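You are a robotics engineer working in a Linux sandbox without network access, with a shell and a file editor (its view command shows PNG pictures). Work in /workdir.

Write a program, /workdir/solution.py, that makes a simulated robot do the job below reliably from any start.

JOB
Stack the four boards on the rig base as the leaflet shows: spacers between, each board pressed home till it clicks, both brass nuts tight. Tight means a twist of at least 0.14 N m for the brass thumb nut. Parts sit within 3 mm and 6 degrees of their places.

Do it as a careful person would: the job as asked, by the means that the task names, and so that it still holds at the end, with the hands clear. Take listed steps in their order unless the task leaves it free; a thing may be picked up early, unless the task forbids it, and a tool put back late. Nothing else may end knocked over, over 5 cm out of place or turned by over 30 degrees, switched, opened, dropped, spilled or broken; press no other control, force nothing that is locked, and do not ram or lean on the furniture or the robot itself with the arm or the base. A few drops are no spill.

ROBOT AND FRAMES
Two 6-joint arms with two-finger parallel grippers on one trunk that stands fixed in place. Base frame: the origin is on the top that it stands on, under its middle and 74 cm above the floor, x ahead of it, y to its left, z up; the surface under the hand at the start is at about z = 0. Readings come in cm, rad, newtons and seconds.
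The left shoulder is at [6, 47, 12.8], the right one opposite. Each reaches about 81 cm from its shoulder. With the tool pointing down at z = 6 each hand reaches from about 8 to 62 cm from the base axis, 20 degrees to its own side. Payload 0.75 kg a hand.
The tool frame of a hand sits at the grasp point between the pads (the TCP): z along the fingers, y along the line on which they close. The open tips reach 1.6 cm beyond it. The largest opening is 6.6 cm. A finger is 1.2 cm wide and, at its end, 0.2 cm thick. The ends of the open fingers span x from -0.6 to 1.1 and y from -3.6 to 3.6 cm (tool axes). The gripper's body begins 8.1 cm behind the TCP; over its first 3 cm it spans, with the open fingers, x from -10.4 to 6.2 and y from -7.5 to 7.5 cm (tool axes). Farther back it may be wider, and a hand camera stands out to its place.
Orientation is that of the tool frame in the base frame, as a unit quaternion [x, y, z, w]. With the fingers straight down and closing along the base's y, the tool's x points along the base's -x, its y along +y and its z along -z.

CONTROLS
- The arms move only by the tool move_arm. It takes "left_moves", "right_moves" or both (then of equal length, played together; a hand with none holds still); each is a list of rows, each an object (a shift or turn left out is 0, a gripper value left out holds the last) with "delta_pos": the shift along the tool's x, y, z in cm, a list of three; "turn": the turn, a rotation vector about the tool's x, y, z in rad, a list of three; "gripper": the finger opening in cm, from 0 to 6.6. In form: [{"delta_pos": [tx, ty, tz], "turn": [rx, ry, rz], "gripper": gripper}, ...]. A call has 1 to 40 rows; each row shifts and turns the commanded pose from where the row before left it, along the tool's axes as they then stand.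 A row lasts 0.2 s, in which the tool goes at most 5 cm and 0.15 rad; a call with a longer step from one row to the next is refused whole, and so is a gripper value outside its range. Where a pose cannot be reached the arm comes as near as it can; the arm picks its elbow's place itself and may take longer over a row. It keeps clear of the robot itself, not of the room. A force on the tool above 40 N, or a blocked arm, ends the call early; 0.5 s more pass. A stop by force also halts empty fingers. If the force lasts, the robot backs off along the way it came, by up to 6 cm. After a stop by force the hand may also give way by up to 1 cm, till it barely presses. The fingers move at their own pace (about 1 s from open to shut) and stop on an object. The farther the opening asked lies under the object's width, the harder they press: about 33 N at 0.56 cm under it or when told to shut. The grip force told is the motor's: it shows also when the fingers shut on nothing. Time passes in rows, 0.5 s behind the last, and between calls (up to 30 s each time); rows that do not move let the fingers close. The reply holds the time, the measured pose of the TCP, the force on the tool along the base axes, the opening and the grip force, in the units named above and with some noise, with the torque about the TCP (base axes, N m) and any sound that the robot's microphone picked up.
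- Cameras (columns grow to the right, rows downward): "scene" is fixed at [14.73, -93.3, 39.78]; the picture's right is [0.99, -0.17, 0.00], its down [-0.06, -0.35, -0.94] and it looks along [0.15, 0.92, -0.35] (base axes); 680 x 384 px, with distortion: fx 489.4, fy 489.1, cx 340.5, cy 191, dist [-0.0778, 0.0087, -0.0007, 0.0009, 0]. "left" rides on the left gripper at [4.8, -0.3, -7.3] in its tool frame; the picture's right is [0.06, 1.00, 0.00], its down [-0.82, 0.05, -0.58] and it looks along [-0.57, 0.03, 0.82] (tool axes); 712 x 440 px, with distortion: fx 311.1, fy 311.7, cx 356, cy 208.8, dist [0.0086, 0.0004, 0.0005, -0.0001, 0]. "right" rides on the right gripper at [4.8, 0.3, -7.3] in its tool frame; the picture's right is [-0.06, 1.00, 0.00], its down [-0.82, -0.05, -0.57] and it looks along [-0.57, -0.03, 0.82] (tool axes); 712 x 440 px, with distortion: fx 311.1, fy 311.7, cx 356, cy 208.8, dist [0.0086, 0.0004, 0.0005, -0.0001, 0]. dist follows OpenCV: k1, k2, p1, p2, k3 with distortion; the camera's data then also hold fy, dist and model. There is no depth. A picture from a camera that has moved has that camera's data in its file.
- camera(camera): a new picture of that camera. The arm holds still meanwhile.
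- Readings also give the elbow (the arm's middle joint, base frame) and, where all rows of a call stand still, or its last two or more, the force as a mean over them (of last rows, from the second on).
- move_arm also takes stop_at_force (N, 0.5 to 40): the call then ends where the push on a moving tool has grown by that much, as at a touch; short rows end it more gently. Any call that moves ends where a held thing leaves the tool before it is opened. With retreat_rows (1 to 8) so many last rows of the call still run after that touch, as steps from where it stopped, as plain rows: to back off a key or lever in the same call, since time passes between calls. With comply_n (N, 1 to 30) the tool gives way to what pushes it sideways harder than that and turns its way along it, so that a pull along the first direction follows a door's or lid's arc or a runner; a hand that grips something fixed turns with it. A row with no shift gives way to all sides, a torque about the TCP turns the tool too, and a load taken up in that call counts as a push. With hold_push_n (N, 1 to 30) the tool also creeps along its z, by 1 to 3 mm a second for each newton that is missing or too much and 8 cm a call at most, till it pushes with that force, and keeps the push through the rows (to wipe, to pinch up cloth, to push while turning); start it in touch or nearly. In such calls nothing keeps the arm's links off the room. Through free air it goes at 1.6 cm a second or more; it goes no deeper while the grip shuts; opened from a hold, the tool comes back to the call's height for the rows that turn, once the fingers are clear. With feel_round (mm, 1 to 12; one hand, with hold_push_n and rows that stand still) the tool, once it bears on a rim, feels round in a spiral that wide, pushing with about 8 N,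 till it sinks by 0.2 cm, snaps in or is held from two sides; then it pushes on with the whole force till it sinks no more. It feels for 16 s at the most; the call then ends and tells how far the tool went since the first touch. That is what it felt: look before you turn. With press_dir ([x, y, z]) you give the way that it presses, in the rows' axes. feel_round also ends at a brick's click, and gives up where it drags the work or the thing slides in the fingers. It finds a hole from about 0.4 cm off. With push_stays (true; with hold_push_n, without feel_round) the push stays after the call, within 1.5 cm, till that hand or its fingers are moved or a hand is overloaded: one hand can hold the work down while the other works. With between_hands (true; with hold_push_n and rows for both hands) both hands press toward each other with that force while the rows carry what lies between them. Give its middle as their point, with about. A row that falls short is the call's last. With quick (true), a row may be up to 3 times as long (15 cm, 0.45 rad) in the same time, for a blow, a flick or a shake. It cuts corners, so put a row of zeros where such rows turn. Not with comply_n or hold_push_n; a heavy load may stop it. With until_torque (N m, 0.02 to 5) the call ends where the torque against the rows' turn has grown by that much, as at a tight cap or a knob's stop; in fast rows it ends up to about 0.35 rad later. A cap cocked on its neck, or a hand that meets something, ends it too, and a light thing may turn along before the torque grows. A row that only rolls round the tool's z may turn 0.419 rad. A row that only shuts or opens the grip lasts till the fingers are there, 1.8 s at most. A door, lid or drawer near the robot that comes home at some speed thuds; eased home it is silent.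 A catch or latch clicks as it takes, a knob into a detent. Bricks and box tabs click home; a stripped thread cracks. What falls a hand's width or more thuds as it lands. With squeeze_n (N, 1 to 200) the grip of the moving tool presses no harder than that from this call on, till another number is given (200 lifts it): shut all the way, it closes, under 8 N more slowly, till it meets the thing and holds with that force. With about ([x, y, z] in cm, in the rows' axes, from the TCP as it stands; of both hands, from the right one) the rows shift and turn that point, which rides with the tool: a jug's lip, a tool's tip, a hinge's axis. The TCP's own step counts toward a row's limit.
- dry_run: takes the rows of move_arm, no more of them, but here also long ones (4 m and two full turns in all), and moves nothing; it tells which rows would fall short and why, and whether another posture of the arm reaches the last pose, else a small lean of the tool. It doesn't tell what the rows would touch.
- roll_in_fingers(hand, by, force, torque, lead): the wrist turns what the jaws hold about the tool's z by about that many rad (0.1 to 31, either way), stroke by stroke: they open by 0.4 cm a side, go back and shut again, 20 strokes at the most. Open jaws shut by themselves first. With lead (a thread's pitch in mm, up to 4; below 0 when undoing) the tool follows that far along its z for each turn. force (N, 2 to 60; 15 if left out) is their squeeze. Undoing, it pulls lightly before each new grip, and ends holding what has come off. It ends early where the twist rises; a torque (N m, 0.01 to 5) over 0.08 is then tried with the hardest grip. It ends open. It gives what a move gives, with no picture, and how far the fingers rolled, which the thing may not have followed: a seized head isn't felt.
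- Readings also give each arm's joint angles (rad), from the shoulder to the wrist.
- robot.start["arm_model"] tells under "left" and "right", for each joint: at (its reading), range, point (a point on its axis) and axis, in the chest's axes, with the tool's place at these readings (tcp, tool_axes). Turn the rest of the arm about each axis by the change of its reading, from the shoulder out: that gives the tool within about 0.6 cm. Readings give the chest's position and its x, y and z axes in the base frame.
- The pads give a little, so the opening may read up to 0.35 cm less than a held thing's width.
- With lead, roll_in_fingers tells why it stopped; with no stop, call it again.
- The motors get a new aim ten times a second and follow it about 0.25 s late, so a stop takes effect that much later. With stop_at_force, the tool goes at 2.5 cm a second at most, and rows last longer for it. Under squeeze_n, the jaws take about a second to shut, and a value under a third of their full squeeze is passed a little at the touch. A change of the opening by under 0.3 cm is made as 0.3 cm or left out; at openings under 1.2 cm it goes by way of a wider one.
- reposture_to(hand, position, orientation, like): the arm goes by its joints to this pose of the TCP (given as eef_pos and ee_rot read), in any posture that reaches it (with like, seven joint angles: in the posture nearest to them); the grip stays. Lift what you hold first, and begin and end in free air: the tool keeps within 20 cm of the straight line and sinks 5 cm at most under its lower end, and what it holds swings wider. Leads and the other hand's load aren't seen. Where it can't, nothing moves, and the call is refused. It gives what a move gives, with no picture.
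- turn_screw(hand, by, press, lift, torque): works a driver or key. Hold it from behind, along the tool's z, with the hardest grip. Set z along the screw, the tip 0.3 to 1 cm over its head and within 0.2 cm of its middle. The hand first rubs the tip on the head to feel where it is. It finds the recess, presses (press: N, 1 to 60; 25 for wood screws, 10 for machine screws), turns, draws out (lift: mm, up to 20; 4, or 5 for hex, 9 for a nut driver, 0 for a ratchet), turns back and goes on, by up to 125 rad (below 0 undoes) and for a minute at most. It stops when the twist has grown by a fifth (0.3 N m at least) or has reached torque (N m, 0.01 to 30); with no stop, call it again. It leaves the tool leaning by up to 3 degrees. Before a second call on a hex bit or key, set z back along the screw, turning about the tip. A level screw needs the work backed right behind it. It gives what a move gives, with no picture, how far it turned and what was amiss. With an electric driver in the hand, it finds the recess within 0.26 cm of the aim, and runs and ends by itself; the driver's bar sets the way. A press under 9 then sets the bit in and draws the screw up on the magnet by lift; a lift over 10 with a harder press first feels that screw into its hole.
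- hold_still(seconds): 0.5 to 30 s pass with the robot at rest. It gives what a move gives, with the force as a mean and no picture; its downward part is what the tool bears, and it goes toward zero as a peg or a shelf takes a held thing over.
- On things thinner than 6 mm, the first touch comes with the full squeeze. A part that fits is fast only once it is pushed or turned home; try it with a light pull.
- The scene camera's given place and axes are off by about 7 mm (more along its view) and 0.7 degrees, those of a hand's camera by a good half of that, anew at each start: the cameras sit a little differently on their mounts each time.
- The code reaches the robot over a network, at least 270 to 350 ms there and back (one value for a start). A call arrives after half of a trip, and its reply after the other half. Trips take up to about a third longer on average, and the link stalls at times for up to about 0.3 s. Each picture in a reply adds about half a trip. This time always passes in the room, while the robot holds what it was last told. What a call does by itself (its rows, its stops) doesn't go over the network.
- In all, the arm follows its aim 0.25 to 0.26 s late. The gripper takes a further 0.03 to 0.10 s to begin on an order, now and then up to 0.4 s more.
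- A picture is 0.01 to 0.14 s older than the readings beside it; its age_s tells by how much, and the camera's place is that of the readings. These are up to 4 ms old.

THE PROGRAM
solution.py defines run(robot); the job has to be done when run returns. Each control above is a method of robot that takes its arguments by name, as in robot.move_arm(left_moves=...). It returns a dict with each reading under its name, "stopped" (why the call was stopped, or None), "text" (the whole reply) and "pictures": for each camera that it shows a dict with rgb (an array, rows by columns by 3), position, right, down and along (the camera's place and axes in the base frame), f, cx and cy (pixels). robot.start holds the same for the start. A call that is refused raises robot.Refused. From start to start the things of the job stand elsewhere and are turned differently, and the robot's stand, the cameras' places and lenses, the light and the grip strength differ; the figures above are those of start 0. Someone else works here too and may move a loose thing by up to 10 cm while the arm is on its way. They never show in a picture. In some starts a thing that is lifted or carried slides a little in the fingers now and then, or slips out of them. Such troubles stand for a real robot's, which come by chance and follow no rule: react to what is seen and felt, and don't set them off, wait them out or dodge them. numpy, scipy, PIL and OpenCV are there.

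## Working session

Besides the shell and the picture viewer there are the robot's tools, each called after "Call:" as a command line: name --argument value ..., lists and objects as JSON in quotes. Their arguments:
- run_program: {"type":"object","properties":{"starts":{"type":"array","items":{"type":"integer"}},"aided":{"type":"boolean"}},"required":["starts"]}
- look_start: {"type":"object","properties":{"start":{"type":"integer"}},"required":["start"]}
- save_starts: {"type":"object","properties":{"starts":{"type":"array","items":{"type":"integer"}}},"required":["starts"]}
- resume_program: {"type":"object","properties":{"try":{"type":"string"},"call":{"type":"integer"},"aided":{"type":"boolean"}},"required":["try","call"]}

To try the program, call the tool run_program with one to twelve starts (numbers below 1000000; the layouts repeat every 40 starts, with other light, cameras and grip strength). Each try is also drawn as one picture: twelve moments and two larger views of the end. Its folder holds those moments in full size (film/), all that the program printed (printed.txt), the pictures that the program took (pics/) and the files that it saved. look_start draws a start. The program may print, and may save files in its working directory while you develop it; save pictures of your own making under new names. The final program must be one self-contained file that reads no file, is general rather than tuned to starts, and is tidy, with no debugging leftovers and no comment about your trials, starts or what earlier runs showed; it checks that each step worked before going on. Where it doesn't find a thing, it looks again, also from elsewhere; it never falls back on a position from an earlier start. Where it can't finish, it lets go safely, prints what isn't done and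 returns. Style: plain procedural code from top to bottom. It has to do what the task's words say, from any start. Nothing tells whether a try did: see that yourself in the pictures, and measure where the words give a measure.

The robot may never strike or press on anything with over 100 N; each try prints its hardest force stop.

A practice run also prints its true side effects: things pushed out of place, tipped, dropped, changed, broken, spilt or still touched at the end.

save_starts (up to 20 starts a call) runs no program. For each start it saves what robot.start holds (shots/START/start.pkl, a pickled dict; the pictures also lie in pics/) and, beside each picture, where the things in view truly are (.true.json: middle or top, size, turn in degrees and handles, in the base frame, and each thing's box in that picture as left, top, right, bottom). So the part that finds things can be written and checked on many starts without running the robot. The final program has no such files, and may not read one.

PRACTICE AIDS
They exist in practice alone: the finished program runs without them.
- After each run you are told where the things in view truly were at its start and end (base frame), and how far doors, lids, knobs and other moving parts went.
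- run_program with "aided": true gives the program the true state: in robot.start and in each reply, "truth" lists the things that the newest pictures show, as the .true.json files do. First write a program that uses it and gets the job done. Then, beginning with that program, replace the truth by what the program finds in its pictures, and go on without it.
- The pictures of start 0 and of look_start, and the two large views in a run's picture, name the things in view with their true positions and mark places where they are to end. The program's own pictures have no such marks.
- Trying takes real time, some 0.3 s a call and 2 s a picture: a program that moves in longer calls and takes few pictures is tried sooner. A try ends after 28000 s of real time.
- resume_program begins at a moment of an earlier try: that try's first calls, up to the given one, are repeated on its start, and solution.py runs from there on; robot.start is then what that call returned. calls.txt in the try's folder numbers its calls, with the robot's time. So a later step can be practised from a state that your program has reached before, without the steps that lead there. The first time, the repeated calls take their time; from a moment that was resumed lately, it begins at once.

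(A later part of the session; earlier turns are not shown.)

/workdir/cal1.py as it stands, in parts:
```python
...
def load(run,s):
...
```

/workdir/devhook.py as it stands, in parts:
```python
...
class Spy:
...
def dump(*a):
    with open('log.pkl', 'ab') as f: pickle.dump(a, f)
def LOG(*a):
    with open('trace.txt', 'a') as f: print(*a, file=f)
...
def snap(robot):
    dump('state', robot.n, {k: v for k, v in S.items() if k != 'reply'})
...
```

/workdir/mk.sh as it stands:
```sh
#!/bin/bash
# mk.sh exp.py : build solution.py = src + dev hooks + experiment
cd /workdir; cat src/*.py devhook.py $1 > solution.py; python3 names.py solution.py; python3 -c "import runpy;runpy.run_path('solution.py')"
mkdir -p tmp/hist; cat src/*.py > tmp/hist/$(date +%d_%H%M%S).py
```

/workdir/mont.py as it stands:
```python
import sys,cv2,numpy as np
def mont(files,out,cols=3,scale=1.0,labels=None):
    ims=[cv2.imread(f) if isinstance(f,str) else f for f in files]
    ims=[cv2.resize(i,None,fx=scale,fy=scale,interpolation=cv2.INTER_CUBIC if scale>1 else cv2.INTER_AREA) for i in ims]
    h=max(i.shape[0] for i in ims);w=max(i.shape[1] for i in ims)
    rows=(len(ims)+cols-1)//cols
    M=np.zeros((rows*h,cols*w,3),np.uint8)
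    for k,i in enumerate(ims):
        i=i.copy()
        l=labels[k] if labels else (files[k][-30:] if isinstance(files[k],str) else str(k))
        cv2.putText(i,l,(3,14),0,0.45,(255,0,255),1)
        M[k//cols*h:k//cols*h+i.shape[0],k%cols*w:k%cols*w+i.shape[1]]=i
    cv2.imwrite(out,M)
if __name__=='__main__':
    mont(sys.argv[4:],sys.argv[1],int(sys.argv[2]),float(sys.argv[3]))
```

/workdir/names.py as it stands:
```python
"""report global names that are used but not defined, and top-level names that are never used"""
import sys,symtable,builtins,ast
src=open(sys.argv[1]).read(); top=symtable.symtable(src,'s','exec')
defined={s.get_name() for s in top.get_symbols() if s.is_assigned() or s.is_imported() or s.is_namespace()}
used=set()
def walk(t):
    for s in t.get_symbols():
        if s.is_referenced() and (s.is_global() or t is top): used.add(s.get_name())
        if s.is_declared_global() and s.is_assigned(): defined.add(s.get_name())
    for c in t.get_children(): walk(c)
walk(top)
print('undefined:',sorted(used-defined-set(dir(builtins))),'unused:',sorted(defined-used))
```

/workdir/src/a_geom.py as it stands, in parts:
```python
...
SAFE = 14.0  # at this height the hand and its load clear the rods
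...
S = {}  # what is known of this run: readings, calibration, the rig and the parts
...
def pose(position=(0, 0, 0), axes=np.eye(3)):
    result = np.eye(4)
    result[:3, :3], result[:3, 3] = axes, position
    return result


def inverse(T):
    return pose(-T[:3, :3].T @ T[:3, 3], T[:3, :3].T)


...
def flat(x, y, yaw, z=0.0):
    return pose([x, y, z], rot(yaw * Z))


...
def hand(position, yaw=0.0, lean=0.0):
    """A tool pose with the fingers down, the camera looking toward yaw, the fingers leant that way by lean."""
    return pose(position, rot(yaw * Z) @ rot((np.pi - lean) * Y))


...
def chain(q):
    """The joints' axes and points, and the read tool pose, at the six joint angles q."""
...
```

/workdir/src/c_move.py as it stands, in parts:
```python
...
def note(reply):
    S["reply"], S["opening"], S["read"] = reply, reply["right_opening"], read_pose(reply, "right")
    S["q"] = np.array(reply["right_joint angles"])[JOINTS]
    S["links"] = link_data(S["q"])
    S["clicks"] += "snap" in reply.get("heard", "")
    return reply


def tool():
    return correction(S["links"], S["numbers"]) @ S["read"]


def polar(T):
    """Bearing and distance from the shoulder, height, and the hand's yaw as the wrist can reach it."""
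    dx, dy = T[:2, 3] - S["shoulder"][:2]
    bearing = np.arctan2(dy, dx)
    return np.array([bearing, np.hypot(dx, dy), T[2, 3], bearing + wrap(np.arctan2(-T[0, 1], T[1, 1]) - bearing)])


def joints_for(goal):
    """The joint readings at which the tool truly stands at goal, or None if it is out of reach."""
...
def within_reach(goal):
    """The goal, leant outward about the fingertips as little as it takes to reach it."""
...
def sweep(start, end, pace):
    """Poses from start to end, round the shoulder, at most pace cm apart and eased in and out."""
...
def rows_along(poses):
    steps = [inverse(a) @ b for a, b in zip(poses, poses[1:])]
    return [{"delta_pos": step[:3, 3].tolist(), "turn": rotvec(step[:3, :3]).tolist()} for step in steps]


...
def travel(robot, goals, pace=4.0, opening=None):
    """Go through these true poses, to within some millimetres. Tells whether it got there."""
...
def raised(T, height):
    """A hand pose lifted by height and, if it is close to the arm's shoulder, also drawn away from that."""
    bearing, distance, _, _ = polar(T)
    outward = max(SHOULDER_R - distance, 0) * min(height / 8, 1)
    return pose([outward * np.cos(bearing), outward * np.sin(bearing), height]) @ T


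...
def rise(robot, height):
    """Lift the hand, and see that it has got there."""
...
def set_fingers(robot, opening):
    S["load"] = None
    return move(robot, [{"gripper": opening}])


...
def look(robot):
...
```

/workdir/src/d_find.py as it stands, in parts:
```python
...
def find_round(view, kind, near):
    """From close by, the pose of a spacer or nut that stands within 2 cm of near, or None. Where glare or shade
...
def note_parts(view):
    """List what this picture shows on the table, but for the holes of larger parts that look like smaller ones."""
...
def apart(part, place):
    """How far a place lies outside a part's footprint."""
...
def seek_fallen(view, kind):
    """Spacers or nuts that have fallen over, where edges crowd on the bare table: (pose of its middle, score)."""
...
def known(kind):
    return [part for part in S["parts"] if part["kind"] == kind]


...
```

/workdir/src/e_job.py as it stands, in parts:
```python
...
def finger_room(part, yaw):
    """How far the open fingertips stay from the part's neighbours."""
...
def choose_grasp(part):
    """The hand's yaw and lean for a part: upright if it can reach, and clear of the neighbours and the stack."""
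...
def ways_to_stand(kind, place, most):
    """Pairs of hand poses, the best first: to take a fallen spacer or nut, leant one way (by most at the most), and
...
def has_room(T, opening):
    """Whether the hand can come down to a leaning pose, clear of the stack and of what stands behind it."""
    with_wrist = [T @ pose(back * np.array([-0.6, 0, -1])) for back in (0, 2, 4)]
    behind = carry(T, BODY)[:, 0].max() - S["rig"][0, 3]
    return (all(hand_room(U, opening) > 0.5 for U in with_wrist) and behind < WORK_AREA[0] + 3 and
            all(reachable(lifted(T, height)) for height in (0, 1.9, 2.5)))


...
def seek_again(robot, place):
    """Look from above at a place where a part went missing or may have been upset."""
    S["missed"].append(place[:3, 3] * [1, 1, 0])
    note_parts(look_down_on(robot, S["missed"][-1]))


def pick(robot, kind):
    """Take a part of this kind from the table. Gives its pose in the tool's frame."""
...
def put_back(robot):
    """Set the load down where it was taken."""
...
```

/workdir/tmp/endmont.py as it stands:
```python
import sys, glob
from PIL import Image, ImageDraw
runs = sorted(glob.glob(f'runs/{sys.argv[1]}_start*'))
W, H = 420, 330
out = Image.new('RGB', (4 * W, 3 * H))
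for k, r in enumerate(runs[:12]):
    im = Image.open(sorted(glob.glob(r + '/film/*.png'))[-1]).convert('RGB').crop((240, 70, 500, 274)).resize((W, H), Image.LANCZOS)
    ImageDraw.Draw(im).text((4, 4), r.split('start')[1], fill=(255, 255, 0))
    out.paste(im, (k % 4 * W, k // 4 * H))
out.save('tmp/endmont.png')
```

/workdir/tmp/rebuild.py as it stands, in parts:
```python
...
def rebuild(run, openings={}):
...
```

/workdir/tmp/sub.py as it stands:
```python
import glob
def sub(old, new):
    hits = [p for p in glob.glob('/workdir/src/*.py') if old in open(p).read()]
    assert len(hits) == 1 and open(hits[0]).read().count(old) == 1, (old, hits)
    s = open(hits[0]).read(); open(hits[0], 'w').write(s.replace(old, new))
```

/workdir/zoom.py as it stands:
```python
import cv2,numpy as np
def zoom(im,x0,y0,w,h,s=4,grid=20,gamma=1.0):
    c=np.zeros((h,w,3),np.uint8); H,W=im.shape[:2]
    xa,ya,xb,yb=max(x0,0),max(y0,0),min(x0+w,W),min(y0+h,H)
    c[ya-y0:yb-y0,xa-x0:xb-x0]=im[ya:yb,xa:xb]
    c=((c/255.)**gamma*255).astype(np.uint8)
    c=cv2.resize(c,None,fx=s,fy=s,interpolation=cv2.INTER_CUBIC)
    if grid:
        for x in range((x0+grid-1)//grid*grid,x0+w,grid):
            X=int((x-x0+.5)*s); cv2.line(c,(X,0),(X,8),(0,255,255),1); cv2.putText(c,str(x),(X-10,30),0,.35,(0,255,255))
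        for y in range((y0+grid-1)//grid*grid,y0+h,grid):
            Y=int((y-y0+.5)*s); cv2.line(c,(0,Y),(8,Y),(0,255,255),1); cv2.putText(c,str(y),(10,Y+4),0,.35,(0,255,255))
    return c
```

```bash
cd /workdir && cat dev.py | head -40; ls tmp/*.py | tr '\n' ' '; grep -l "S4090" tmp/*.py exp/*.py; python3 tmp/endmont.py 068
```

```text
import glob,pickle,json,sys,os,time
for f in sorted(glob.glob('/workdir/src/*.py')): exec(open(f).read())
from scipy.spatial.transform import Rotation as Rot
np.set_printoptions(suppress=True,linewidth=200,precision=2)
from mont import mont
from zoom import zoom
def cam_of(p):
    u,_,vt=np.linalg.svd(np.stack([p['right'],p['down'],p['along']],1)); return pose(p['position'],u@vt)
def tool_of(r): return pose(r['right_eef_pos'],Rot.from_quat(r['right_ee_rot']).as_matrix())
def bgr(a): return np.clip(a[:,:,::-1],0,255).astype(np.uint8).copy()
def loadlog(d):
    L=[]
    with open(d+'/log.pkl','rb') as f:
        while True:
            try: L.append(pickle.load(f))
            except EOFError: break
    return L
def views_of(L,final=True):
    """views with the run's final calibration"""
    last=[e for e in L if e[0]=='state']
    V=[]
    for e in L:
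        if e[0]=='view':
            v=dict(e[2]); v['rgb']=cv2.imdecode(v['rgb'],1).astype(np.float32); v['n']=e[1]; v['tag']=e[3]; v['S']=e[4]
            S.update(e[4])
            if final and last:
                S.update(last[-1][2]); v['camera']=true_camera(v,S['numbers']); v['tool']=correction(v['links'],S['numbers'])@v['given']@inverse(S['mount'])
            v['clear']=clear_of_fingers(v,5); V.append(v)
    return V
def draw(im,v,pts,col=(255,0,255),r=1,off=(0,0),s=1):
    for u in project(v,v['camera'],np.atleast_2d(pts)):
        u=(u-off+.5)*s-.5
        if np.abs(u).max()<5000: cv2.circle(im,(int(round(u[0]*16)),int(round(u[1]*16))),int(r*16),col,-1,cv2.LINE_AA,4)
def own_of(L):
    """transform from true base coordinates to the run's own, and the first calibrated state"""
    st=next(e[4] if e[0]=='view' else e[2] for e in L if e[0]=='view' and e[4]['calibrated'] or e[0]=='state' and e[2].get('calibrated'))
    t=next(t for e in L if e[0]=='call' for t in e[4].get('truth') or [] if t['name']=='rig base')
    return st['rig']@inverse(flat(*t['centre'][:2],np.radians(t['yaw']+90))),st
tmp/bias.py tmp/bias2.py tmp/calls.py tmp/cover.py tmp/edit_a.py tmp/edit_b.py tmp/endmont.py tmp/fdata.py tmp/felt.py tmp/final_040.py tmp/final_057.py tmp/final_068.py tmp/foot.py tmp/held.py tmp/held2.py tmp/ins.py tmp/leaf.py tmp/missed.py tmp/moved.py tmp/newf.py tmp/nl.py tmp/nutlog.py tmp/p1.py tmp/p_base.py tmp/parts.py tmp/picmont.py tmp/prep.py tmp/reach.py tmp/rebuild.py tmp/recal.py tmp/slides.py tmp/stat.py tmp/sub.py tmp/t1.py tmp/t10.py tmp/t100.py tmp/t11.py tmp/t2.py tmp/t20.py tmp/t21.py tmp/t22.py tmp/t23.py tmp/t24.py tmp/t25.py tmp/t26.py tmp/t3.py tmp/t30.py tmp/t31.py tmp/t4.py tmp/t40.py tmp/t4090.py tmp/t41.py tmp/t42.py tmp/t43.py tmp/t44.py tmp/t4418.py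 tmp/t45.py tmp/t46.py tmp/t47.py tmp/t48.py tmp/t49.py tmp/t5.py tmp/t50.py tmp/t51.py tmp/t52.py tmp/t53.py tmp/t54.py tmp/t55.py tmp/t56.py tmp/t57.py tmp/t6.py tmp/t60.py tmp/t61.py tmp/t62.py tmp/t63.py tmp/t64.py tmp/t65.py tmp/t66.py tmp/t7.py tmp/t70.py tmp/t71.py tmp/t72.py tmp/t8.py tmp/t80.py tmp/t81.py tmp/t82.py tmp/t83.py tmp/t84.py tmp/t85.py tmp/t86.py tmp/t87.py tmp/t88.py tmp/t89.py tmp/t9.py tmp/t90.py tmp/t91.py tmp/t92.py tmp/t93.py tmp/t94.py tmp/t95.py tmp/t96.py tmp/t97.py tmp/t98.py tmp/t99.py tmp/tidy.py tmp/tl.py tmp/turns.py tmp/unused.py tmp/v1.py tmp/v2.py tmp/v3.py tmp/v4.py tmp/v5.py tmp/v6.py tmp/vm.py tmp/t4090.py
exp/e25.py
```

View /workdir/tmp/endmont.png

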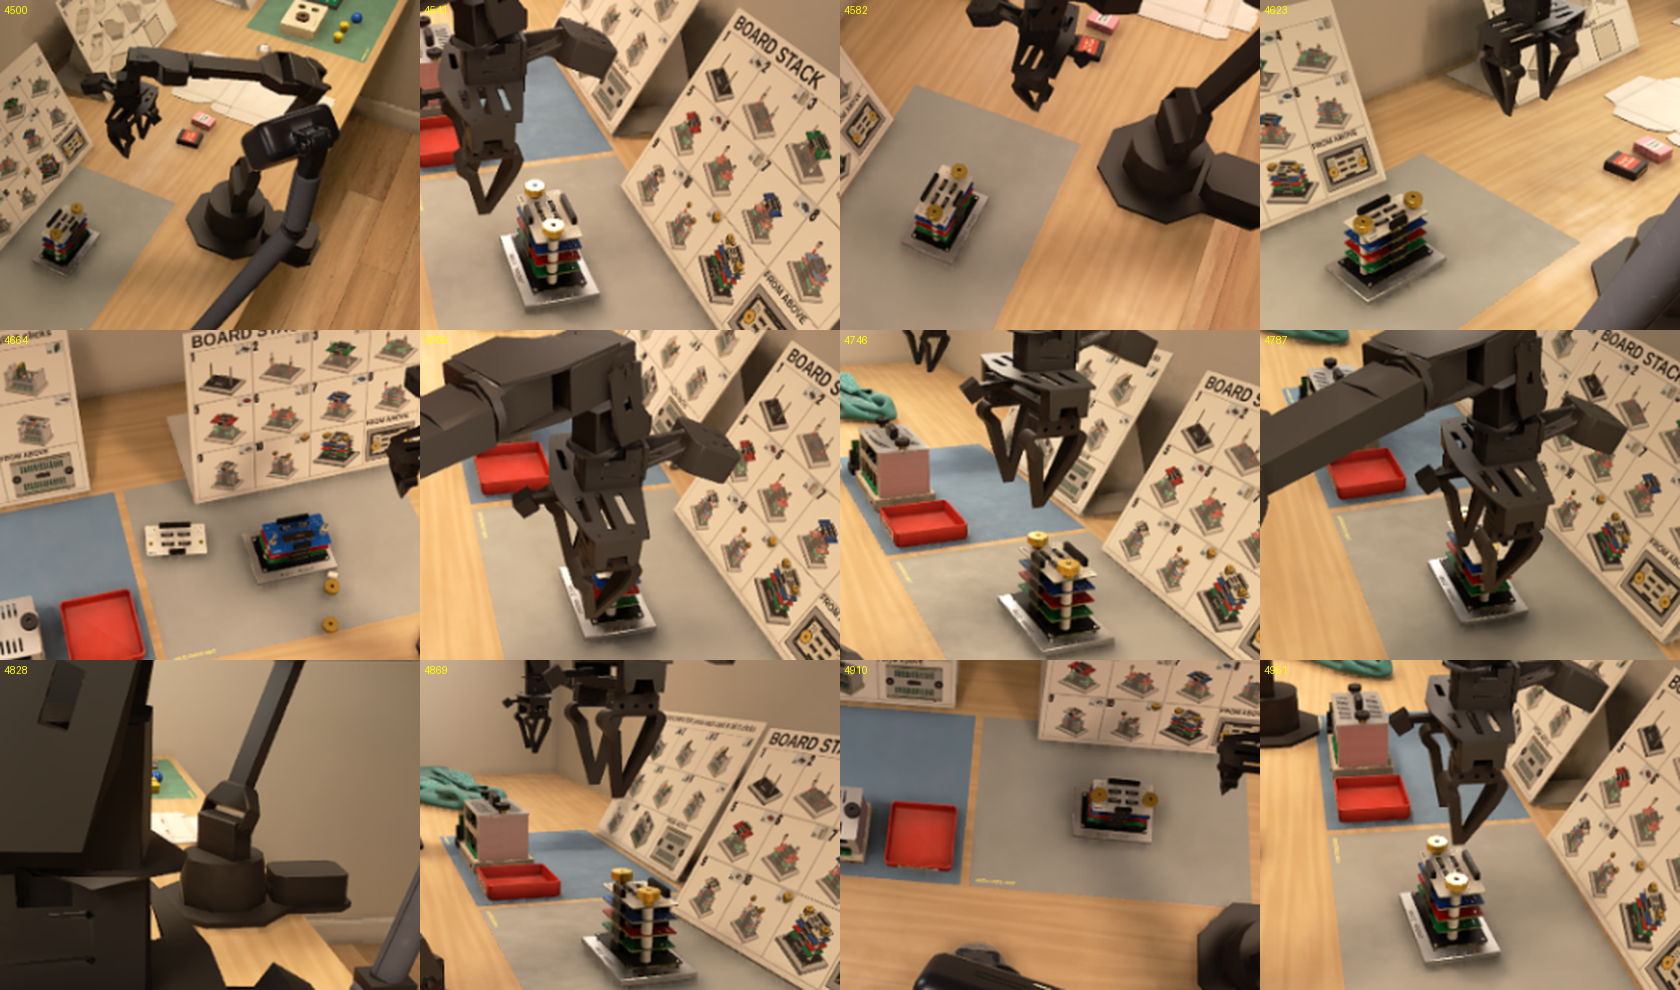

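```bash
cd /workdir && cat tmp/t4090.py; cat > tmp/t4664.py <<'EOF'
import sys; sys.path.insert(0,'/workdir/tmp'); sys.path.insert(0,'/workdir')
from rebuild import *
view_of, ns = rebuild('068_start4664')
print(S['rig'][:3,3], S['numbers'], S['shoulder'])
S['level'] = 3
for n in (33, 36, 38, 316): note_parts(view_of(n))
print([(p['kind'], p['place'][:3,3]) for p in S['parts']])
S['parts'] = [p for p in S['parts'] if p['kind'] in ('nut', 'white')]
pickle.dump({k: v for k, v in S.items() if k not in ('reply',)}, open('tmp/S4664.pkl', 'wb'))
for n in (316, 318, 362):
    v = view_of(n); f = seek_fallen(v, 'spacer'); print(n, [(p[:3,3], p[:3,2], s) for p, s in f])
place = max(f, key=lambda t: t[1])[0]
W = list(ways_to_stand('spacer', place, 0.6)); o = 3.0
for k, (g, r) in enumerate(W):
    if has_room(g, o) and has_room(r, o):
        print(k, len(W), 'grasp', g[:3,3], g[:3,2], polar(g), joints_for(g), 'up', joints_for(within_reach(raised(raised(g, 2.5), SAFE - g[2,3] - 2.5))))
print(np.array(S['arm']['range']))
v = view_of(294, ); 
EOF
OMP_NUM_THREADS=1 python3 tmp/t4664.py
```

```text
import sys; sys.path.insert(0,'/workdir'); sys.path.insert(0,'/workdir/tmp')
from rebuild import *
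view_of, ns = rebuild('058_start4090')
S['level'] = 4
v = view_of(456); track_rig(v); print(S['rig'][:3,3], yaw_of(S['rig']))
pickle.dump({k: x for k, x in S.items() if k not in ('reply','sightings')}, open('tmp/S4090.pkl','wb'))
for n in (454, 456, 458, 460, 462):
    v = view_of(n)
    for place, score in seek_fallen(v, 'nut'):
        print(n, place[:3,3].round(2), place[:3,2].round(2), round(score,2))
v = view_of(456); place = seek_fallen(v, 'nut')[0][0]
opening = 4.3
ways = list(ways_to_stand('nut', place, 0.6))
for g, r in ways[::2][:12] + ways[-10:]:
    def rep(T):
        ww = [T @ pose(back * np.array([-0.6, 0, -1])) for back in (0, 2, 4)]
        return np.round([hand_room(U, opening) for U in ww],1), [int(reachable(lifted(T,h))) for h in (0,1.9,2.5)]
    print(np.round(polar(g)[3],2), g[:3,2].round(2), rep(g), rep(r))
[ 30.8  -22.31   0.  ] [ 0.    0.    0.   -0.04 -0.01  0.02 -0.04  0.23 -0.26  0.   -0.01  0.   -0.   -0.   -0.   -0.02  0.    0.  ] [  6.  -47.   12.8]
[('spacer', array([ 35.95, -35.01,  -0.  ])), ('spacer', array([ 22.48, -19.76,  -0.  ])), ('spacer', array([ 17.08, -10.59,   0.  ])), ('spacer', array([27.73, -9.11, -0.  ])), ('spacer', array([12.72, -9.92,  0.  ])), ('spacer', array([ 24.45, -12.04,   0.  ])), ('spacer', array([16.07, -3.23,  0.  ])), ('white', array([37.08, -4.23,  1.26])), ('nut', array([ 16.65, -24.25,  -0.  ])), ('nut', array([ 22.8 , -26.82,  -0.  ]))]
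316 [(array([ 25.06, -27.85,   0.56]), array([-0.5 , -0.87,  0.  ]), np.float64(0.8404420012874263))]
318 [(array([ 25.01, -27.92,   0.56]), array([-0.5 , -0.87,  0.  ]), np.float64(0.9433616004174664))]
362 [(array([ 25.08, -27.92,   0.56]), array([-0.64, -0.77,  0.  ]), np.float64(0.8794602858168739)), (array([ 25.01, -27.92,   0.56]), array([-0.5 , -0.87,  0.  ]), np.float64(0.8892816147279172))]
12 88 grasp [ 24.49 -28.81   1.31] [ 0.28  0.49 -0.83] [ 0.78 25.94  1.31 -2.09] [ 0.58 -0.21  2.8   1.61  0.27  1.15] up [ 0.58 -0.63  2.54  0.43  0.73  2.42]
13 88 grasp [ 24.84 -28.21   1.79] [ 0.28  0.49 -0.83] [ 0.78 26.61  1.79  1.05] [ 0.6  -0.21  2.77  1.5   0.26 -1.86] up [ 0.6  -0.61  2.53  0.42  0.71 -0.7 ]
20 88 grasp [ 24.49 -28.81   1.31] [ 0.28  0.49 -0.83] [ 0.78 25.94  1.31 -2.09] [ 0.58 -0.21  2.8   1.61  0.27  1.15] up [ 0.58 -0.63  2.54  0.43  0.73  2.42]
21 88 grasp [ 24.84 -28.21   1.79] [ 0.28  0.49 -0.83] [ 0.78 26.61  1.79  1.05] [ 0.6  -0.21  2.77  1.5   0.26 -1.86] up [ 0.6  -0.61  2.53  0.42  0.71 -0.7 ]
54 88 grasp [ 24.72 -27.75   1.79] [ 0.49 -0.28 -0.83] [ 0.8  26.85  1.79 -0.52] [ 1.23  0.08  2.41 -0.73  0.94  2.29] up [ 1.23 -0.22  2.23 -0.58  1.31  1.95]
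57 88 grasp [ 24.12 -27.41   1.31] [ 0.49 -0.28 -0.83] [ 0.82 26.69  1.31  2.62] [ 1.25  0.1   2.41 -0.73  0.94 -0.82] up [ 1.25 -0.21  2.23 -0.57  1.32 -1.17]
65 88 grasp [ 24.84 -28.21   1.79] [ 0.28  0.49 -0.83] [ 0.78 26.61  1.79  1.05] [ 0.6  -0.21  2.77  1.5   0.26 -1.86] up [ 0.6  -0.61  2.53  0.42  0.71 -0.7 ]
66 88 grasp [ 24.49 -28.81   1.31] [ 0.28  0.49 -0.83] [ 0.78 25.94  1.31 -2.09] [ 0.58 -0.21  2.8   1.61  0.27  1.15] up [ 0.58 -0.63  2.54  0.43  0.73  2.42]
81 88 grasp [ 25.05 -27.91   1.83] [ 0.29  0.08 -0.96] [ 0.79 26.97  1.83  0.26] [ 0.92 -0.13  2.54 -0.34  0.53  0.94] up [ 0.92 -0.41  2.3  -0.18  1.02  0.73]
85 88 grasp [ 24.68 -28.01   1.79] [ 0.55  0.15 -0.83] [ 0.79 26.64  1.79  0.26] [ 1.12 -0.15  2.71 -1.21  0.48  1.95] up [ 1.12 -0.53  2.48 -0.56  0.87  1.16]
86 88 grasp [ 24.02 -28.19   1.31] [ 0.55  0.15 -0.83] [ 0.81 26.05  1.31  3.4 ] [ 1.15 -0.14  2.73 -1.25  0.48 -1.12] up [ 1.15 -0.55  2.49 -0.57  0.89 -1.96]
[[-3.05  3.05]
 [-1.82  1.22]
 [ 0.    0.  ]
 [ 0.03  3.11]
 [-3.05  3.05]
 [-1.83  2.2 ]
 [-3.05  3.05]]
```

```bash
cd /workdir && grep -l dry_run exp/*.py; grep -n "dry_run" -B3 -A6 exp/e24.py | head -60; grep -rh "would" runs/06[0-5]*/trace.txt | cut -c1-420 | head -12; cat exp/e24.py | head -40
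```

```text
exp/e1.py
exp/e10.py
exp/e22.py
exp/e23.py

def run(robot):
    robot = restore(robot, '063_start4418', 265); S['taken'] = next(e[4]['taken'] for e in loadall('063_start4418') if e[0] == 'view' and e[1] == 267); S['parts'] = next(e[4]['parts'] for e in loadall('063_start4418') if e[0] == 'view' and e[1] == 267)
    try:
        S['load'] = 'spacer'
        put_back(robot); LOG('== put back', robot.n); locate_rig(robot)
        S['parts'] = [p for p in S['parts'] if p['kind'] != 'spacer' or p is S['taken'][0]] + [p for p in known('spacer') if p is not S['taken'][0]]
        put_on(robot, 'spacer', -1); put_on(robot, 'spacer', 1)
    except Exception: LOG('== FAIL', traceback.format_exc()[-200:].strip())
    snap(robot)
def loadall(run):
    L = []
    with open(f'/workdir/runs/{run}/log.pkl', 'rb') as f:
        while True:
            try: L.append(pickle.load(f))
            except EOFError: return L
```

```bash
cd /workdir && cat exp/e22.py exp/e23.py; for r in runs/059* runs/060* runs/061* runs/062*; do echo $r; cat $r/printed.txt | cut -c1-600 | head -8; [ -f $r/trace.txt ] && head -8 $r/trace.txt | cut -c1-600; done
```

```text
def run(robot):
    global ROBOT
    ROBOT = robot
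    begin(robot); S['rig'] = flat(35.5, -17, 0)
    def over(T, R):
        bearing, distance, height, _ = polar(T); o = max(R - distance, 0)
        return within_reach(nudge(T, np.r_[o * np.cos(bearing), o * np.sin(bearing), SAFE - height, 0, 0, 0]))
    def test(goals):
        path, marks = [S['read']], []
        for k, g in enumerate(goals):
            s = sweep(path[-1], g, 4.0)
            if k == 0: s = s[2::3][:-1] + s[-1:]
            path += s; marks += [k] * len(s)
        t = robot.dry_run(right_moves=rows_along(path)[:40])['text']
        if 'every row' in t: return '.'
        import re
        rows = [int(r) for r in re.findall(r'row (\d+)', t)]
        return ''.join(sorted({str(marks[min(r, len(marks)) - 1]) for r in rows})) or t[:80]
    out = []
    for kind in ('spacer',):
      for d in (11.7, 12.3, 13, 14, 15.5, 17.5):
        for b in (-0.4, 0.65, 1.2):
            line = f'{kind} d{d} b{b}: '
            for dy in (-1.0, -0.4, 0, 0.4, 1.0):
                part = dict(kind=kind, place=flat(*(S['shoulder'][:2] + d * np.array([np.cos(b), np.sin(b)])), 0), score=1)
                yaw = b + dy
                for lean in sorted(np.arange(-0.5, 0.71, 0.1), key=abs):
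                    g = grasp_pose(part, yaw, lean)
                    if reachable(g) and reachable(lifted(g, 2.5)): break
                else:
                    line += f' [{dy} none]'; continue
                c = within_reach(close_look(part, yaw, lean))
                res = [test([over(c, R), c, lifted(g, 1.9), g, lifted(g, 2.5), over(lifted(g, 2.5), R), hand([30, -26, 14])]) for R in (0, 18)]
                line += f' [{dy} l{lean:.1f} ' + '/'.join(res) + ']'
            print(line)

def run(robot):
    global ROBOT
    ROBOT = robot
    begin(robot); S['rig'] = flat(35.5, -17, 0)
    rng = np.random.default_rng(0); out = []
    while len(out) < 700:
        d, b, dy, lean, h = rng.uniform(11, 16), rng.uniform(-0.6, 1.5), rng.uniform(-0.8, 0.8), rng.uniform(-0.65, 0.0), rng.choice([0, 1.9, 2.5, 5.0])
        part = dict(kind='spacer', place=flat(*(S['shoulder'][:2] + d * np.array([np.cos(b), np.sin(b)])), 0), score=1)
        g = lifted(grasp_pose(part, b + dy, lean), h)
        q = joints_for(g)
        if q is None: continue
        points = carry(chain(q)[2], BODY); ff = np.hypot(*(points[:, :2] - S['shoulder'][:2]).T)
        m = (ff + np.maximum(points[:, 2] - FOOT_TOP, 0))[1:].min()
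        if not 10.6 < m < 13 or ff[0] < 11.5: continue
        out_ = nudge(g, np.r_[8 * np.cos(b), 8 * np.sin(b), 0, 0, 0, 0])
        path = [S['read'], hand([*out_[:2, 3], 16], b + dy, lean), out_, g]
        t = robot.dry_run(right_moves=rows_along(path))['text']
        out.append((d, b, dy, lean, h, g, q, 'every row' in t, t))
    pickle.dump(out, open('foot.pkl', 'wb')); print(sum(o[7] for o in out), len(out), [o[8] for o in out if not o[7]][:2])
runs/059_start4418
clock: 325.4
left_eef_pos: [39.61, 46.99, 25.92]
left_ee_rot: [0.003, 1.0, 0.002, -0.01]
left_wrist_force: [0.0, -0.3, -0.8]
left_ft_torque: [-0.01, 0.01, -0.01]
left_opening: 6.6
left_gripper_force: 0.0
left_joint angles: [0.002, -0.059, 0.0, 1.538, -0.003, 1.684, -0.003]
runs/060*
runs/061_start4418
spacer d11.7 b-0.4:  [-1.0 none] [-0.4 none] [0 l-0.5 5/.] [0.4 none] [1.0 none]
spacer d11.7 b0.65:  [-1.0 none] [-0.4 none] [0 l-0.5 ./.] [0.4 none] [1.0 none]
spacer d11.7 b1.2:  [-1.0 none] [-0.4 none] [0 l-0.5 ./.] [0.4 none] [1.0 none]
spacer d12.3 b-0.4:  [-1.0 none] [-0.4 l-0.5 2/2] [0 l-0.4 ./.] [0.4 l-0.5 5/.] [1.0 none]
spacer d12.3 b0.65:  [-1.0 none] [-0.4 l-0.5 2/2] [0 l-0.4 ./.] [0.4 l-0.5 2/2] [1.0 none]
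spacer d12.3 b1.2:  [-1.0 none] [-0.4 l-0.5 2/2] [0 l-0.4 ./.] [0.4 l-0.5 ./.] [1.0 none]
spacer d13 b-0.4:  [-1.0 none] [-0.4 l-0.4 4/4] [0 l-0.3 ./.] [0.4 l-0.4 ./.] [1.0 none]
spacer d13 b0.65:  [-1.0 none] [-0.4 l-0.4 ./.] [0 l-0.3 ./.] [0.4 l-0.4 ./.] [1.0 none]
runs/062_start4418
578 700 ["right hand would fall short: row 3 (row 3: the arm would meet the robot's body; short by 0.5 cm and 0.0 rad; no clear posture reaches the last pose from here; it does with the tool turned by [-0.105, 0.209, 0.105] rad about the base axes)", "right hand would fall short: row 3 (row 3: the arm would meet the robot's body; short by 1.6 cm and 0.0 rad; no clear posture reaches the last pose from here)"]cat: 'runs/060*/printed.txt': No such file or directory
```

```bash
cd /workdir && cat > tmp/t4664b.py <<'EOF'
import sys; sys.path.insert(0,'/workdir/tmp'); sys.path.insert(0,'/workdir')
from rebuild import *
view_of, ns = rebuild('068_start4664', {294: 2.5, 275: 2.5, 146: 2.5, 68: 2.5, 122: 2.5})
S['level'] = 3
own = S['rig'] @ inverse(flat(30.5, -22, 0))
for n, t in ((294, (24.0, -11.8)), (275, (12.3, -9.9)), (146, (22.1, -19.6)), (68, (16.7, -10.5)), (122, (15.6, -3.2))):
    v = view_of(n); near = own @ flat(*t, 0); p = find_round(v, 'spacer', near)
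    print(n, near[:3,3], None if p is None else p[:3,3] - near[:3,3])
v = view_of(294); near = own @ flat(24, -11.8, 0); p = find_round(v, 'spacer', near)
part = dict(kind='spacer', place=near, score=1); S['parts'] = [part]
print(choose_grasp(part), polar(near))
EOF
OMP_NUM_THREADS=1 python3 tmp/t4664b.py; sed -n 240,264p runs/068_start4664/calls.txt | tr '\n' ';'
```

```text
294 [ 24.41 -12.03   0.  ] [-0.01 -0.01  0.  ]
275 [ 12.73 -10.     0.  ] [-0.02  0.09  0.  ]
146 [ 22.42 -19.81   0.  ] [-0.02  0.07  0.  ]
68 [ 17.13 -10.65   0.  ] [-0.07  0.07  0.  ]
122 [16.11 -3.34  0.  ] [-0.08  0.04  0.  ]
(np.float64(1.4861778192748625), np.float64(-1.1102230246251565e-16)) [ 1.09 39.52  0.   -0.01]
240 414.1 s move_arm;241 415.6 s move_arm;242 417.0 s move_arm;243 421.8 s move_arm;244 422.1 s camera;245 423.7 s move_arm;246 424.9 s move_arm;247 427.1 s move_arm;248 428.6 s move_arm;249 430.2 s move_arm;250 431.8 s move_arm;251 433.2 s move_arm;252 433.6 s camera;253 438.6 s move_arm;254 438.9 s camera;255 440.6 s move_arm;256 441.8 s move_arm;257 443.4 s move_arm;258 444.9 s move_arm;259 446.9 s move_arm;260 448.3 s move_arm;261 449.7 s move_arm;262 452.2 s move_arm;263 452.5 s camera;264 454.8 s move_arm;
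```

```bash
cd /workdir && cat > tmp/edit_c.py <<'EOF'
import sys; sys.path.insert(0, '/workdir/tmp')
from sub import sub
sub('''def fly(robot, goal, opening=None):
    """Go to a true pose by way of a height at which the hand and its load clear the rods."""
    for _ in range(4):
        way = [within_reach(raised(T, SAFE - T[2, 3])) for T in (tool(), goal) if T[2, 3] < SAFE - 0.5]
        if travel(robot, way + [goal], opening=opening):
            return
''', '''def flight(start, goal):
    """The poses of a way from start to goal over a height at which the hand and its load clear the rods."""
    return [within_reach(raised(T, SAFE - T[2, 3])) for T in (start, goal) if T[2, 3] < SAFE - 0.5] + [goal]


def is_passable(robot, goals):
    """Whether a dry run through these true poses falls short nowhere."""
    path = [S["read"]]
    for q in map(joints_for, goals):
        if q is None:
            return False
        path += sweep(path[-1], chain(q)[2], 4.0)[::-4][::-1]
    return "fall short" not in robot.dry_run(right_moves=rows_along(path)[:40])["text"]


def fly(robot, goal, opening=None):
    """Go to a true pose, over the rods."""
    for _ in range(4):
        if travel(robot, flight(tool(), goal), opening=opening):
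            return
''')
sub('''    for grasp, release in ways_to_stand(kind, place, lean):
        if has_room(grasp, opening) and has_room(release, opening):
            break
    else:
        return spot
    fly(robot, raised(grasp, 2.5), opening)
''', '''    part = dict(kind=kind, place=place)
    for grasp, release in sorted(ways_to_stand(kind, place, lean), key=lambda way: crowding(part, way[0])):
        if has_room(grasp, opening) and has_room(release, opening):
            there = flight(tool(), raised(grasp, 2.5)) + [grasp]
            if is_passable(robot, there + flight(grasp, raised(release, 2.5)) + [release]):
                break
    else:
        return spot
    fly(robot, raised(grasp, 2.5), opening)
''')
sub('''        S["load"], S["taken"] = "fallen", (dict(kind=kind, place=place), grasp)''', '''        S["load"], S["taken"] = "fallen", (part, grasp)''')
sub('''def tip_up(robot''', '''def crowding(part, grasp):
    """By how many half centimetres the open fingertips would overlap the part's neighbours."""
    return round(2 * max(0, -finger_room(part, polar(grasp)[3])))


def tip_up(robot''')
sub('''        crowding = 8 * max(0, 0.7 - finger_room(part, yaw))''', '''        cost = 8 * max(0, 0.7 - finger_room(part, yaw))''')
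sub('''options.append((crowding + 4''', '''options.append((cost + 4''')
EOF
python3 tmp/edit_c.py && cat > exp/e26.py <<'EOF'

def run(robot):
    global ROBOT
    start = robot.start
    robot = ROBOT = Spy(robot); robot.n = 317
    S.update(pickle.load(open('/workdir/tmp/S4664.pkl', 'rb'))); S.update(load=None, clicks=0, missed=[np.array([25.0, -27.9, 0])])
    note(start); S['aim'] = S['q'].copy()
    rng = np.random.default_rng(7); DROPS = 5
    def odd(): return [(t['centre'], t['tilt']) for t in robot.truth or [] if ('brass' in t['name'] or 'spacer' in t['name']) and t['centre'][2] < 1.5]
    _pass = is_passable
    def logged(robot, goals):
        ok = _pass(robot, goals)
        g = next(T for T in goals if T[2, 3] < 2.6); q = joints_for(g)
        LOG(robot.n, '   way', ok, 'yaw %.2f' % polar(g)[3], g[:3, 2], q, 'to', goals[-1][:3, 3], goals[-1][:3, 2], '' if ok else robot.last[:330])
        return ok
    globals()['is_passable'] = logged
    _dry = robot.dry_run
    def dry(**k):
        r = _dry(**k); robot.last = r['text']; return r
    robot.dry_run = dry
    try:
        view = look(robot); place = max(seek_fallen(view, 'spacer'), key=lambda f: f[1])[0]; part = dict(kind='spacer', place=place)
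        for k, (g, r) in enumerate(ways_to_stand('spacer', place, 0.6)):
            if has_room(g, 3.0) and has_room(r, 3.0):
                LOG(k, 'crowding', crowding(part, g), finger_room(part, polar(g)[3]))
                logged(robot, flight(tool(), raised(g, 2.5)) + [g] + flight(g, raised(r, 2.5)) + [r])
        for k in range(DROPS + 1):
            n0 = robot.n
            try:
                held = pick(robot, 'spacer')
                LOG(robot.n, '== PICKED after', robot.n - n0)
                if k == DROPS: put_back(robot); break
                while True:
                    off = [rng.uniform(-7.5, -6), rng.uniform(-7, 6)] if k % 2 == 0 else [rng.uniform(-5, 3), rng.choice([-1, 1]) * rng.uniform(8.5, 10)]
                    p = S['rig'][:3, 3] + [*off, rng.uniform(2.6, 3.2)]
                    goal = hand(p, polar(pose(p))[0] + rng.uniform(-2.5, 2.5), rng.choice([-1, 1]) * rng.uniform(0.6, 0.9))
                    if has_room(goal, 3.0) and all(apart(o, pose(p * [1, 1, 0])) > 1.5 for o in S['parts']) and _pass(robot, flight(tool(), goal)): break
                fly(robot, goal); set_fingers(robot, 2.5); rise(robot, 3)
            except Lost:
                at = tool(); set_fingers(robot, 3.8); rise(robot, 2); seek_again(robot, at); LOG('== slipped', odd()); continue
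            seek_again(robot, pose(p)); S['missed'] = S['missed'][-1:]
            LOG(robot.n, '== DROPPED from', p, odd(), 'known', len(known('spacer')))
    except Exception: LOG('== FAIL', traceback.format_exc()[-300:].strip(), odd())
    snap(robot)
EOF
./mk.sh exp/e26.py
```

```text
undefined: [] unused: ['copy', 'own', 'restore', 'time']
```

Call:
resume_program --try "068_start4664" --call 317 --aided true

```text
start 4664: the program ran to its end; ended at 1106 s after 276 calls; force stops 1, the hardest at 50 N; side effects: none; picture: runs/070_start4664/film.png
truly, at the start (base frame, cm): nylon spacer middle [24.0, -11.8, 0.8], turned -80.0 degrees; nylon spacer middle [22.1, -19.6, 0.8], turned -125.0 degrees; nylon spacer middle [16.7, -10.5, 0.8], turned -118.0 degrees; nylon spacer middle [12.8, -25.2, 0.8], turned -116.0 degrees; nylon spacer middle [12.3, -9.9, 0.8], turned -175.0 degrees; nylon spacer middle [28.1, -46.1, 0.8], turned -116.0 degrees; nylon spacer middle [15.6, -3.2, 0.8], turned -102.0 degrees; nylon spacer middle [11.2, -31.1, 0.8], turned -113.0 degrees; green rig board middle [37.4, -38.8, 1.1], turned -80.0 degrees; red rig board middle [27.9, -4.6, 1.1], turned -89.0 degrees; blue rig board middle [27.9, -36.5, 1.1], turned -93.0 degrees; white rig board middle [36.5, -4.0, 1.1], turned -100.0 degrees; brass thumb nut middle [16.4, -24.1, 0.9], turned -81.0 degrees; brass thumb nut middle [22.5, -26.6, 0.9], turned -103.0 degrees; thumb nut middle [23.0, 36.2, 11.4], turned -90.0 degrees; cage lid middle [23.0, 29.0, 11.5], turned -90.0 degrees
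truly, at the end (base frame, cm): nylon spacer middle [23.7, -21.4, 0.8], turned 26.0 degrees; green rig board middle [30.5, -22.0, 3.5], turned -90.0 degrees; red rig board middle [30.5, -22.0, 5.2], turned -90.0 degrees; blue rig board middle [30.5, -22.0, 6.9], turned -90.0 degrees; white rig board middle [36.5, -4.0, 1.1], turned -100.0 degrees; brass thumb nut middle [16.4, -24.1, 0.9], turned -81.0 degrees; brass thumb nut middle [22.5, -27.1, 1.0], turned -85.0 degrees; rig base middle [30.5, -22.0, 4.8], turned -90.0 degrees; thumb nut middle [23.0, 36.2, 11.4], turned -90.0 degrees; cage lid middle [23.0, 29.0, 11.5], turned -90.0 degrees; leaflet middle [52.8, -29.9, 13.3], turned -89.0 degrees; card stand middle [22.0, 44.0, 2.2], turned -90.0 degrees; leaflet middle [59.0, 29.0, 13.3], turned -90.0 degrees; program card middle [23.0, 27.6, 6.6], turned -90.0 degrees; card cage middle [23.0, 29.0, 5.8], turned -90.0 degrees; red tray middle [23.3, 11.4, 1.3], turned -90.0 degrees
```

```bash
cd /workdir; cut -c1-480 runs/070_start4664/trace.txt; cat runs/070_start4664/printed.txt | tail
```

```text
12 crowding 2 -0.8559183589457025
318    way False yaw -2.09 [ 0.28  0.49 -0.83] [ 0.58 -0.21  2.8   1.61  0.27  1.15] to [ 24.58 -27.89   2.15] [ 0.63 -0.06 -0.78] right hand would fall short: row 10, 11, 12 (row 10: the arm would meet the robot's body; short by 1.3 cm and 0.0 rad; another posture of the arm reaches the last pose)
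13 crowding 2 -0.8559183589457025
318    way True yaw 1.05 [ 0.28  0.49 -0.83] [ 0.6  -0.21  2.77  1.5   0.26 -1.86] to [ 23.93 -27.83   1.62] [ 0.63 -0.06 -0.78] 
20 crowding 2 -0.8559183589457025
318    way False yaw -2.09 [ 0.28  0.49 -0.83] [ 0.58 -0.21  2.8   1.61  0.27  1.15] to [ 24.74 -28.27   2.15] [ 0.39  0.49 -0.78] right hand would fall short: row 10, 11, 12 (row 10: the arm would meet the robot's body; short by 1.3 cm and 0.0 rad; another posture of the arm reaches the last pose)
21 crowding 2 -0.8559183589457025
318    way False yaw 1.05 [ 0.28  0.49 -0.83] [ 0.6  -0.21  2.77  1.5   0.26 -1.86] to [ 24.34 -28.78   1.62] [ 0.39  0.49 -0.78] right hand would fall short: row 18, 19 (row 18: the arm would meet the robot's body; short by 2.8 cm and 0.0 rad; no clear posture reaches the last pose from here; it does with the tool turned by [0.244, 0.314, 0.349] rad about the base axes)
54 crowding 1 -0.6274363139838695
318    way True yaw -0.52 [ 0.49 -0.28 -0.83] [ 1.22  0.08  2.41 -0.73  0.94  2.29] to [ 15.55 -17.97   1.94] [ 0.49 -0.28 -0.83] 
57 crowding 1 -0.6274363139838695
318    way True yaw 2.62 [ 0.49 -0.28 -0.83] [ 1.25  0.1   2.41 -0.73  0.94 -0.82] to [ 14.95 -17.62   1.46] [ 0.49 -0.28 -0.83] 
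65 crowding 2 -0.8559183589457025
318    way True yaw 1.05 [ 0.28  0.49 -0.83] [ 0.6  -0.21  2.77  1.5   0.26 -1.86] to [ 15.68 -18.42   1.94] [ 0.28  0.49 -0.83] 
66 crowding 2 -0.8559183589457025
318    way False yaw -2.09 [ 0.28  0.49 -0.83] [ 0.58 -0.21  2.8   1.61  0.27  1.15] to [ 15.33 -19.03   1.46] [ 0.28  0.49 -0.83] right hand would fall short: row 10, 11, 12 (row 10: the arm would meet the robot's body; short by 1.3 cm and 0.0 rad; another posture of the arm reaches the last pose)
81 crowding 0 -0.1570731101836722
318    way True yaw 0.26 [ 0.29  0.08 -0.96] [ 0.92 -0.13  2.54 -0.34  0.53  0.94] to [ 15.89 -18.13   1.98] [ 0.29  0.08 -0.96] 
85 crowding 0 -0.1570731101836722
318    way True yaw 0.26 [ 0.55  0.15 -0.83] [ 1.12 -0.15  2.71 -1.21  0.48  1.95] to [ 15.52 -18.22   1.94] [ 0.55  0.15 -0.83] 
86 crowding 0 -0.1570731101836722
318    way True yaw 3.40 [ 0.55  0.15 -0.83] [ 1.15 -0.14  2.73 -1.25  0.48 -1.12] to [ 14.85 -18.4    1.46] [ 0.55  0.15 -0.83] 
320 stand_up spacer t 571.1
   322 fallen [(array([ 25.08, -27.94,   0.56]), array([-0.5 , -0.87,  0.  ]), np.float64(0.93)), (array([ 25.05, -27.92,   0.56]), array([-0.5 , -0.87,  0.  ]), np.float64(0.96))]
322    way True yaw 0.26 [ 0.29  0.08 -0.96] [ 0.92 -0.13  2.54 -0.34  0.53  0.94] to [ 15.89 -18.13   1.98] [ 0.29  0.08 -0.96] 
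  ! 326 move_arm None stopped in row 3 (right hand): the force on the tool changed by as much as was asked; the commanded pose now l 3.08
  ! 327 move_arm None stopped in row 2 (right hand): the force on the tool passed its limit at 50 N (the readings are from after the 3.05
   332 fallen [(array([ 25.01, -27.75,   0.56]), array([0.77, 0.64, 0.  ]), np.float64(0.84))]
332    way True yaw -0.09 [ 0.29 -0.03 -0.96] [ 0.98 -0.08  2.48 -0.41  0.65  1.4 ] to [ 15.89 -18.14   1.98] [ 0.29 -0.03 -0.96] 
   346 fallen [(array([ 15.76, -18.09,   0.56]), array([-0.64, -0.77,  0.  ]), np.float64(0.89))]
346    way True yaw 4.01 [ 0.13  0.15 -0.98] [ 1.31 -0.02  2.39 -0.12  0.6  -2.61] to [ 16.03 -17.76   2.15] [-0.4  -0.48 -0.78] 
   359 fallen [(array([ 15.24, -18.74,   0.56]), array([-0.64, -0.77,  0.  ]), np.float64(0.93))]
359    way True yaw 4.01 [ 0.13  0.15 -0.98] [ 1.32 -0.04  2.42 -0.12  0.59 -2.59] to [ 15.51 -18.41   2.15] [-0.4  -0.48 -0.78] 
   372 fallen [(array([ 14.8 , -19.16,   0.56]), array([-0.64, -0.77,  0.  ]), np.float64(0.91))]
372    way True yaw 4.01 [ 0.36  0.43 -0.83] [ 1.52 -0.11  2.69 -1.38  0.36 -1.19] to [ 15.08 -18.84   2.15] [-0.4  -0.48 -0.78] 
   388 round 0.90 36 [-0.06 -0.03 -0.  ]
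393 == PICKED after 75
398 == DROPPED from [ 24.48 -21.22   3.19] [([24.9, -21.6, 0.8], 180), ([16.4, -24.1, 0.9], 0), ([22.4, -26.7, 0.9], 0)] known 1
   400 round 0.70 38 [-0.04  0.05  0.01]
406 == PICKED after 8
411 == DROPPED from [ 26.53 -31.57   3.12] [([28.8, -31.4, 0.6], 90), ([16.4, -24.1, 0.9], 0), ([22.4, -26.7, 0.9], 0)] known 0
413 stand_up spacer t 777.0
   415 fallen [(array([ 29.06, -31.69,   0.56]), array([-0.98,  0.17,  0.  ]), np.float64(0.92)), (array([ 29.04, -31.74,   0.56]), array([-0.98,  0.17,  0.  ]), np.float64(0.96))]
415    way True yaw 1.40 [ 0.05  0.29 -0.96] [ 0.41 -0.07  2.47  0.48  0.62 -1.36] to [ 15.85 -18.09   1.98] [ 0.05  0.29 -0.96] 
   431 fallen [(array([ 15.97, -18.04,   0.56]), array([-0.98,  0.17,  0.  ]), np.float64(0.95)), (array([ 15.92, -18.01,   0.56]), array([-0.98,  0.17,  0.  ]), np.float64(0.89))]
431    way True yaw 2.97 [ 0.56 -0.1  -0.83] [ 1.64  0.21  2.24 -0.68  1.   -0.85] to [ 16.39 -18.11   2.15] [-0.62  0.11 -0.78] 
   447 round 0.88 35 [-0.04 -0.02  0.01]
452 == PICKED after 41
457 == DROPPED from [ 23.52 -23.58   2.74] [([23.4, -23.9, 0.6], 90), ([16.4, -24.1, 0.9], 0), ([22.4, -26.8, 0.9], 0)] known 0
459 stand_up spacer t 868.3
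   461 fallen [(array([ 23.65, -24.13,   0.56]), array([-0.94, -0.34,  0.  ]), np.float64(0.95))]
461    way True yaw 3.49 [ 0.53  0.19 -0.83] [ 1.26 -0.08  2.65 -1.22  0.5  -1.13] to [ 23.35 -23.83   2.15] [ 0.44 -0.45 -0.78] 
   479 round 0.63 34 [-0.06  0.02  0.01]
492 == PICKED after 35
497 == DROPPED from [ 32.56 -12.39   3.14] [([32.0, -12.8, 0.6], 90), ([16.4, -24.1, 0.9], 0), ([22.5, -27.1, 1.0], 52)] known 0
499 stand_up spacer t 952.6
   501 fallen [(array([ 32.45, -13.09,   0.56]), array([0.34, 0.94, 0.  ]), np.float64(0.94))]
501    way True yaw 1.22 [-0.19 -0.53 -0.83] [ 0.98  0.86  1.05 -0.11  1.82 -0.26] to [ 32.15 -12.79   2.15] [ 0.45 -0.44 -0.78] 
   523 round 0.88 35 [-0.03  0.02  0.  ]
530 == PICKED after 33
536 == DROPPED from [ 24.69 -22.12   2.71] [([23.9, -21.7, 0.6], 90), ([16.4, -24.1, 0.9], 0), ([22.5, -27.1, 1.0], 52)] known 0
538 stand_up spacer t 1042.5
   540 fallen [(array([ 24.27, -21.93,   0.56]), array([-0.94,  0.34,  0.  ]), np.float64(0.91)), (array([ 24.19, -21.98,   0.56]), array([-0.98,  0.17,  0.  ]), np.float64(0.91))]
540    way True yaw 2.97 [ 0.56 -0.1  -0.83] [ 1.35  0.13  2.36 -0.83  0.84 -0.97] to [ 23.78 -21.84   2.15] [ 0.6  -0.2  -0.78] 
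   558 round 0.72 29 [-0.    0.03 -0.01]
563 == PICKED after 27
```

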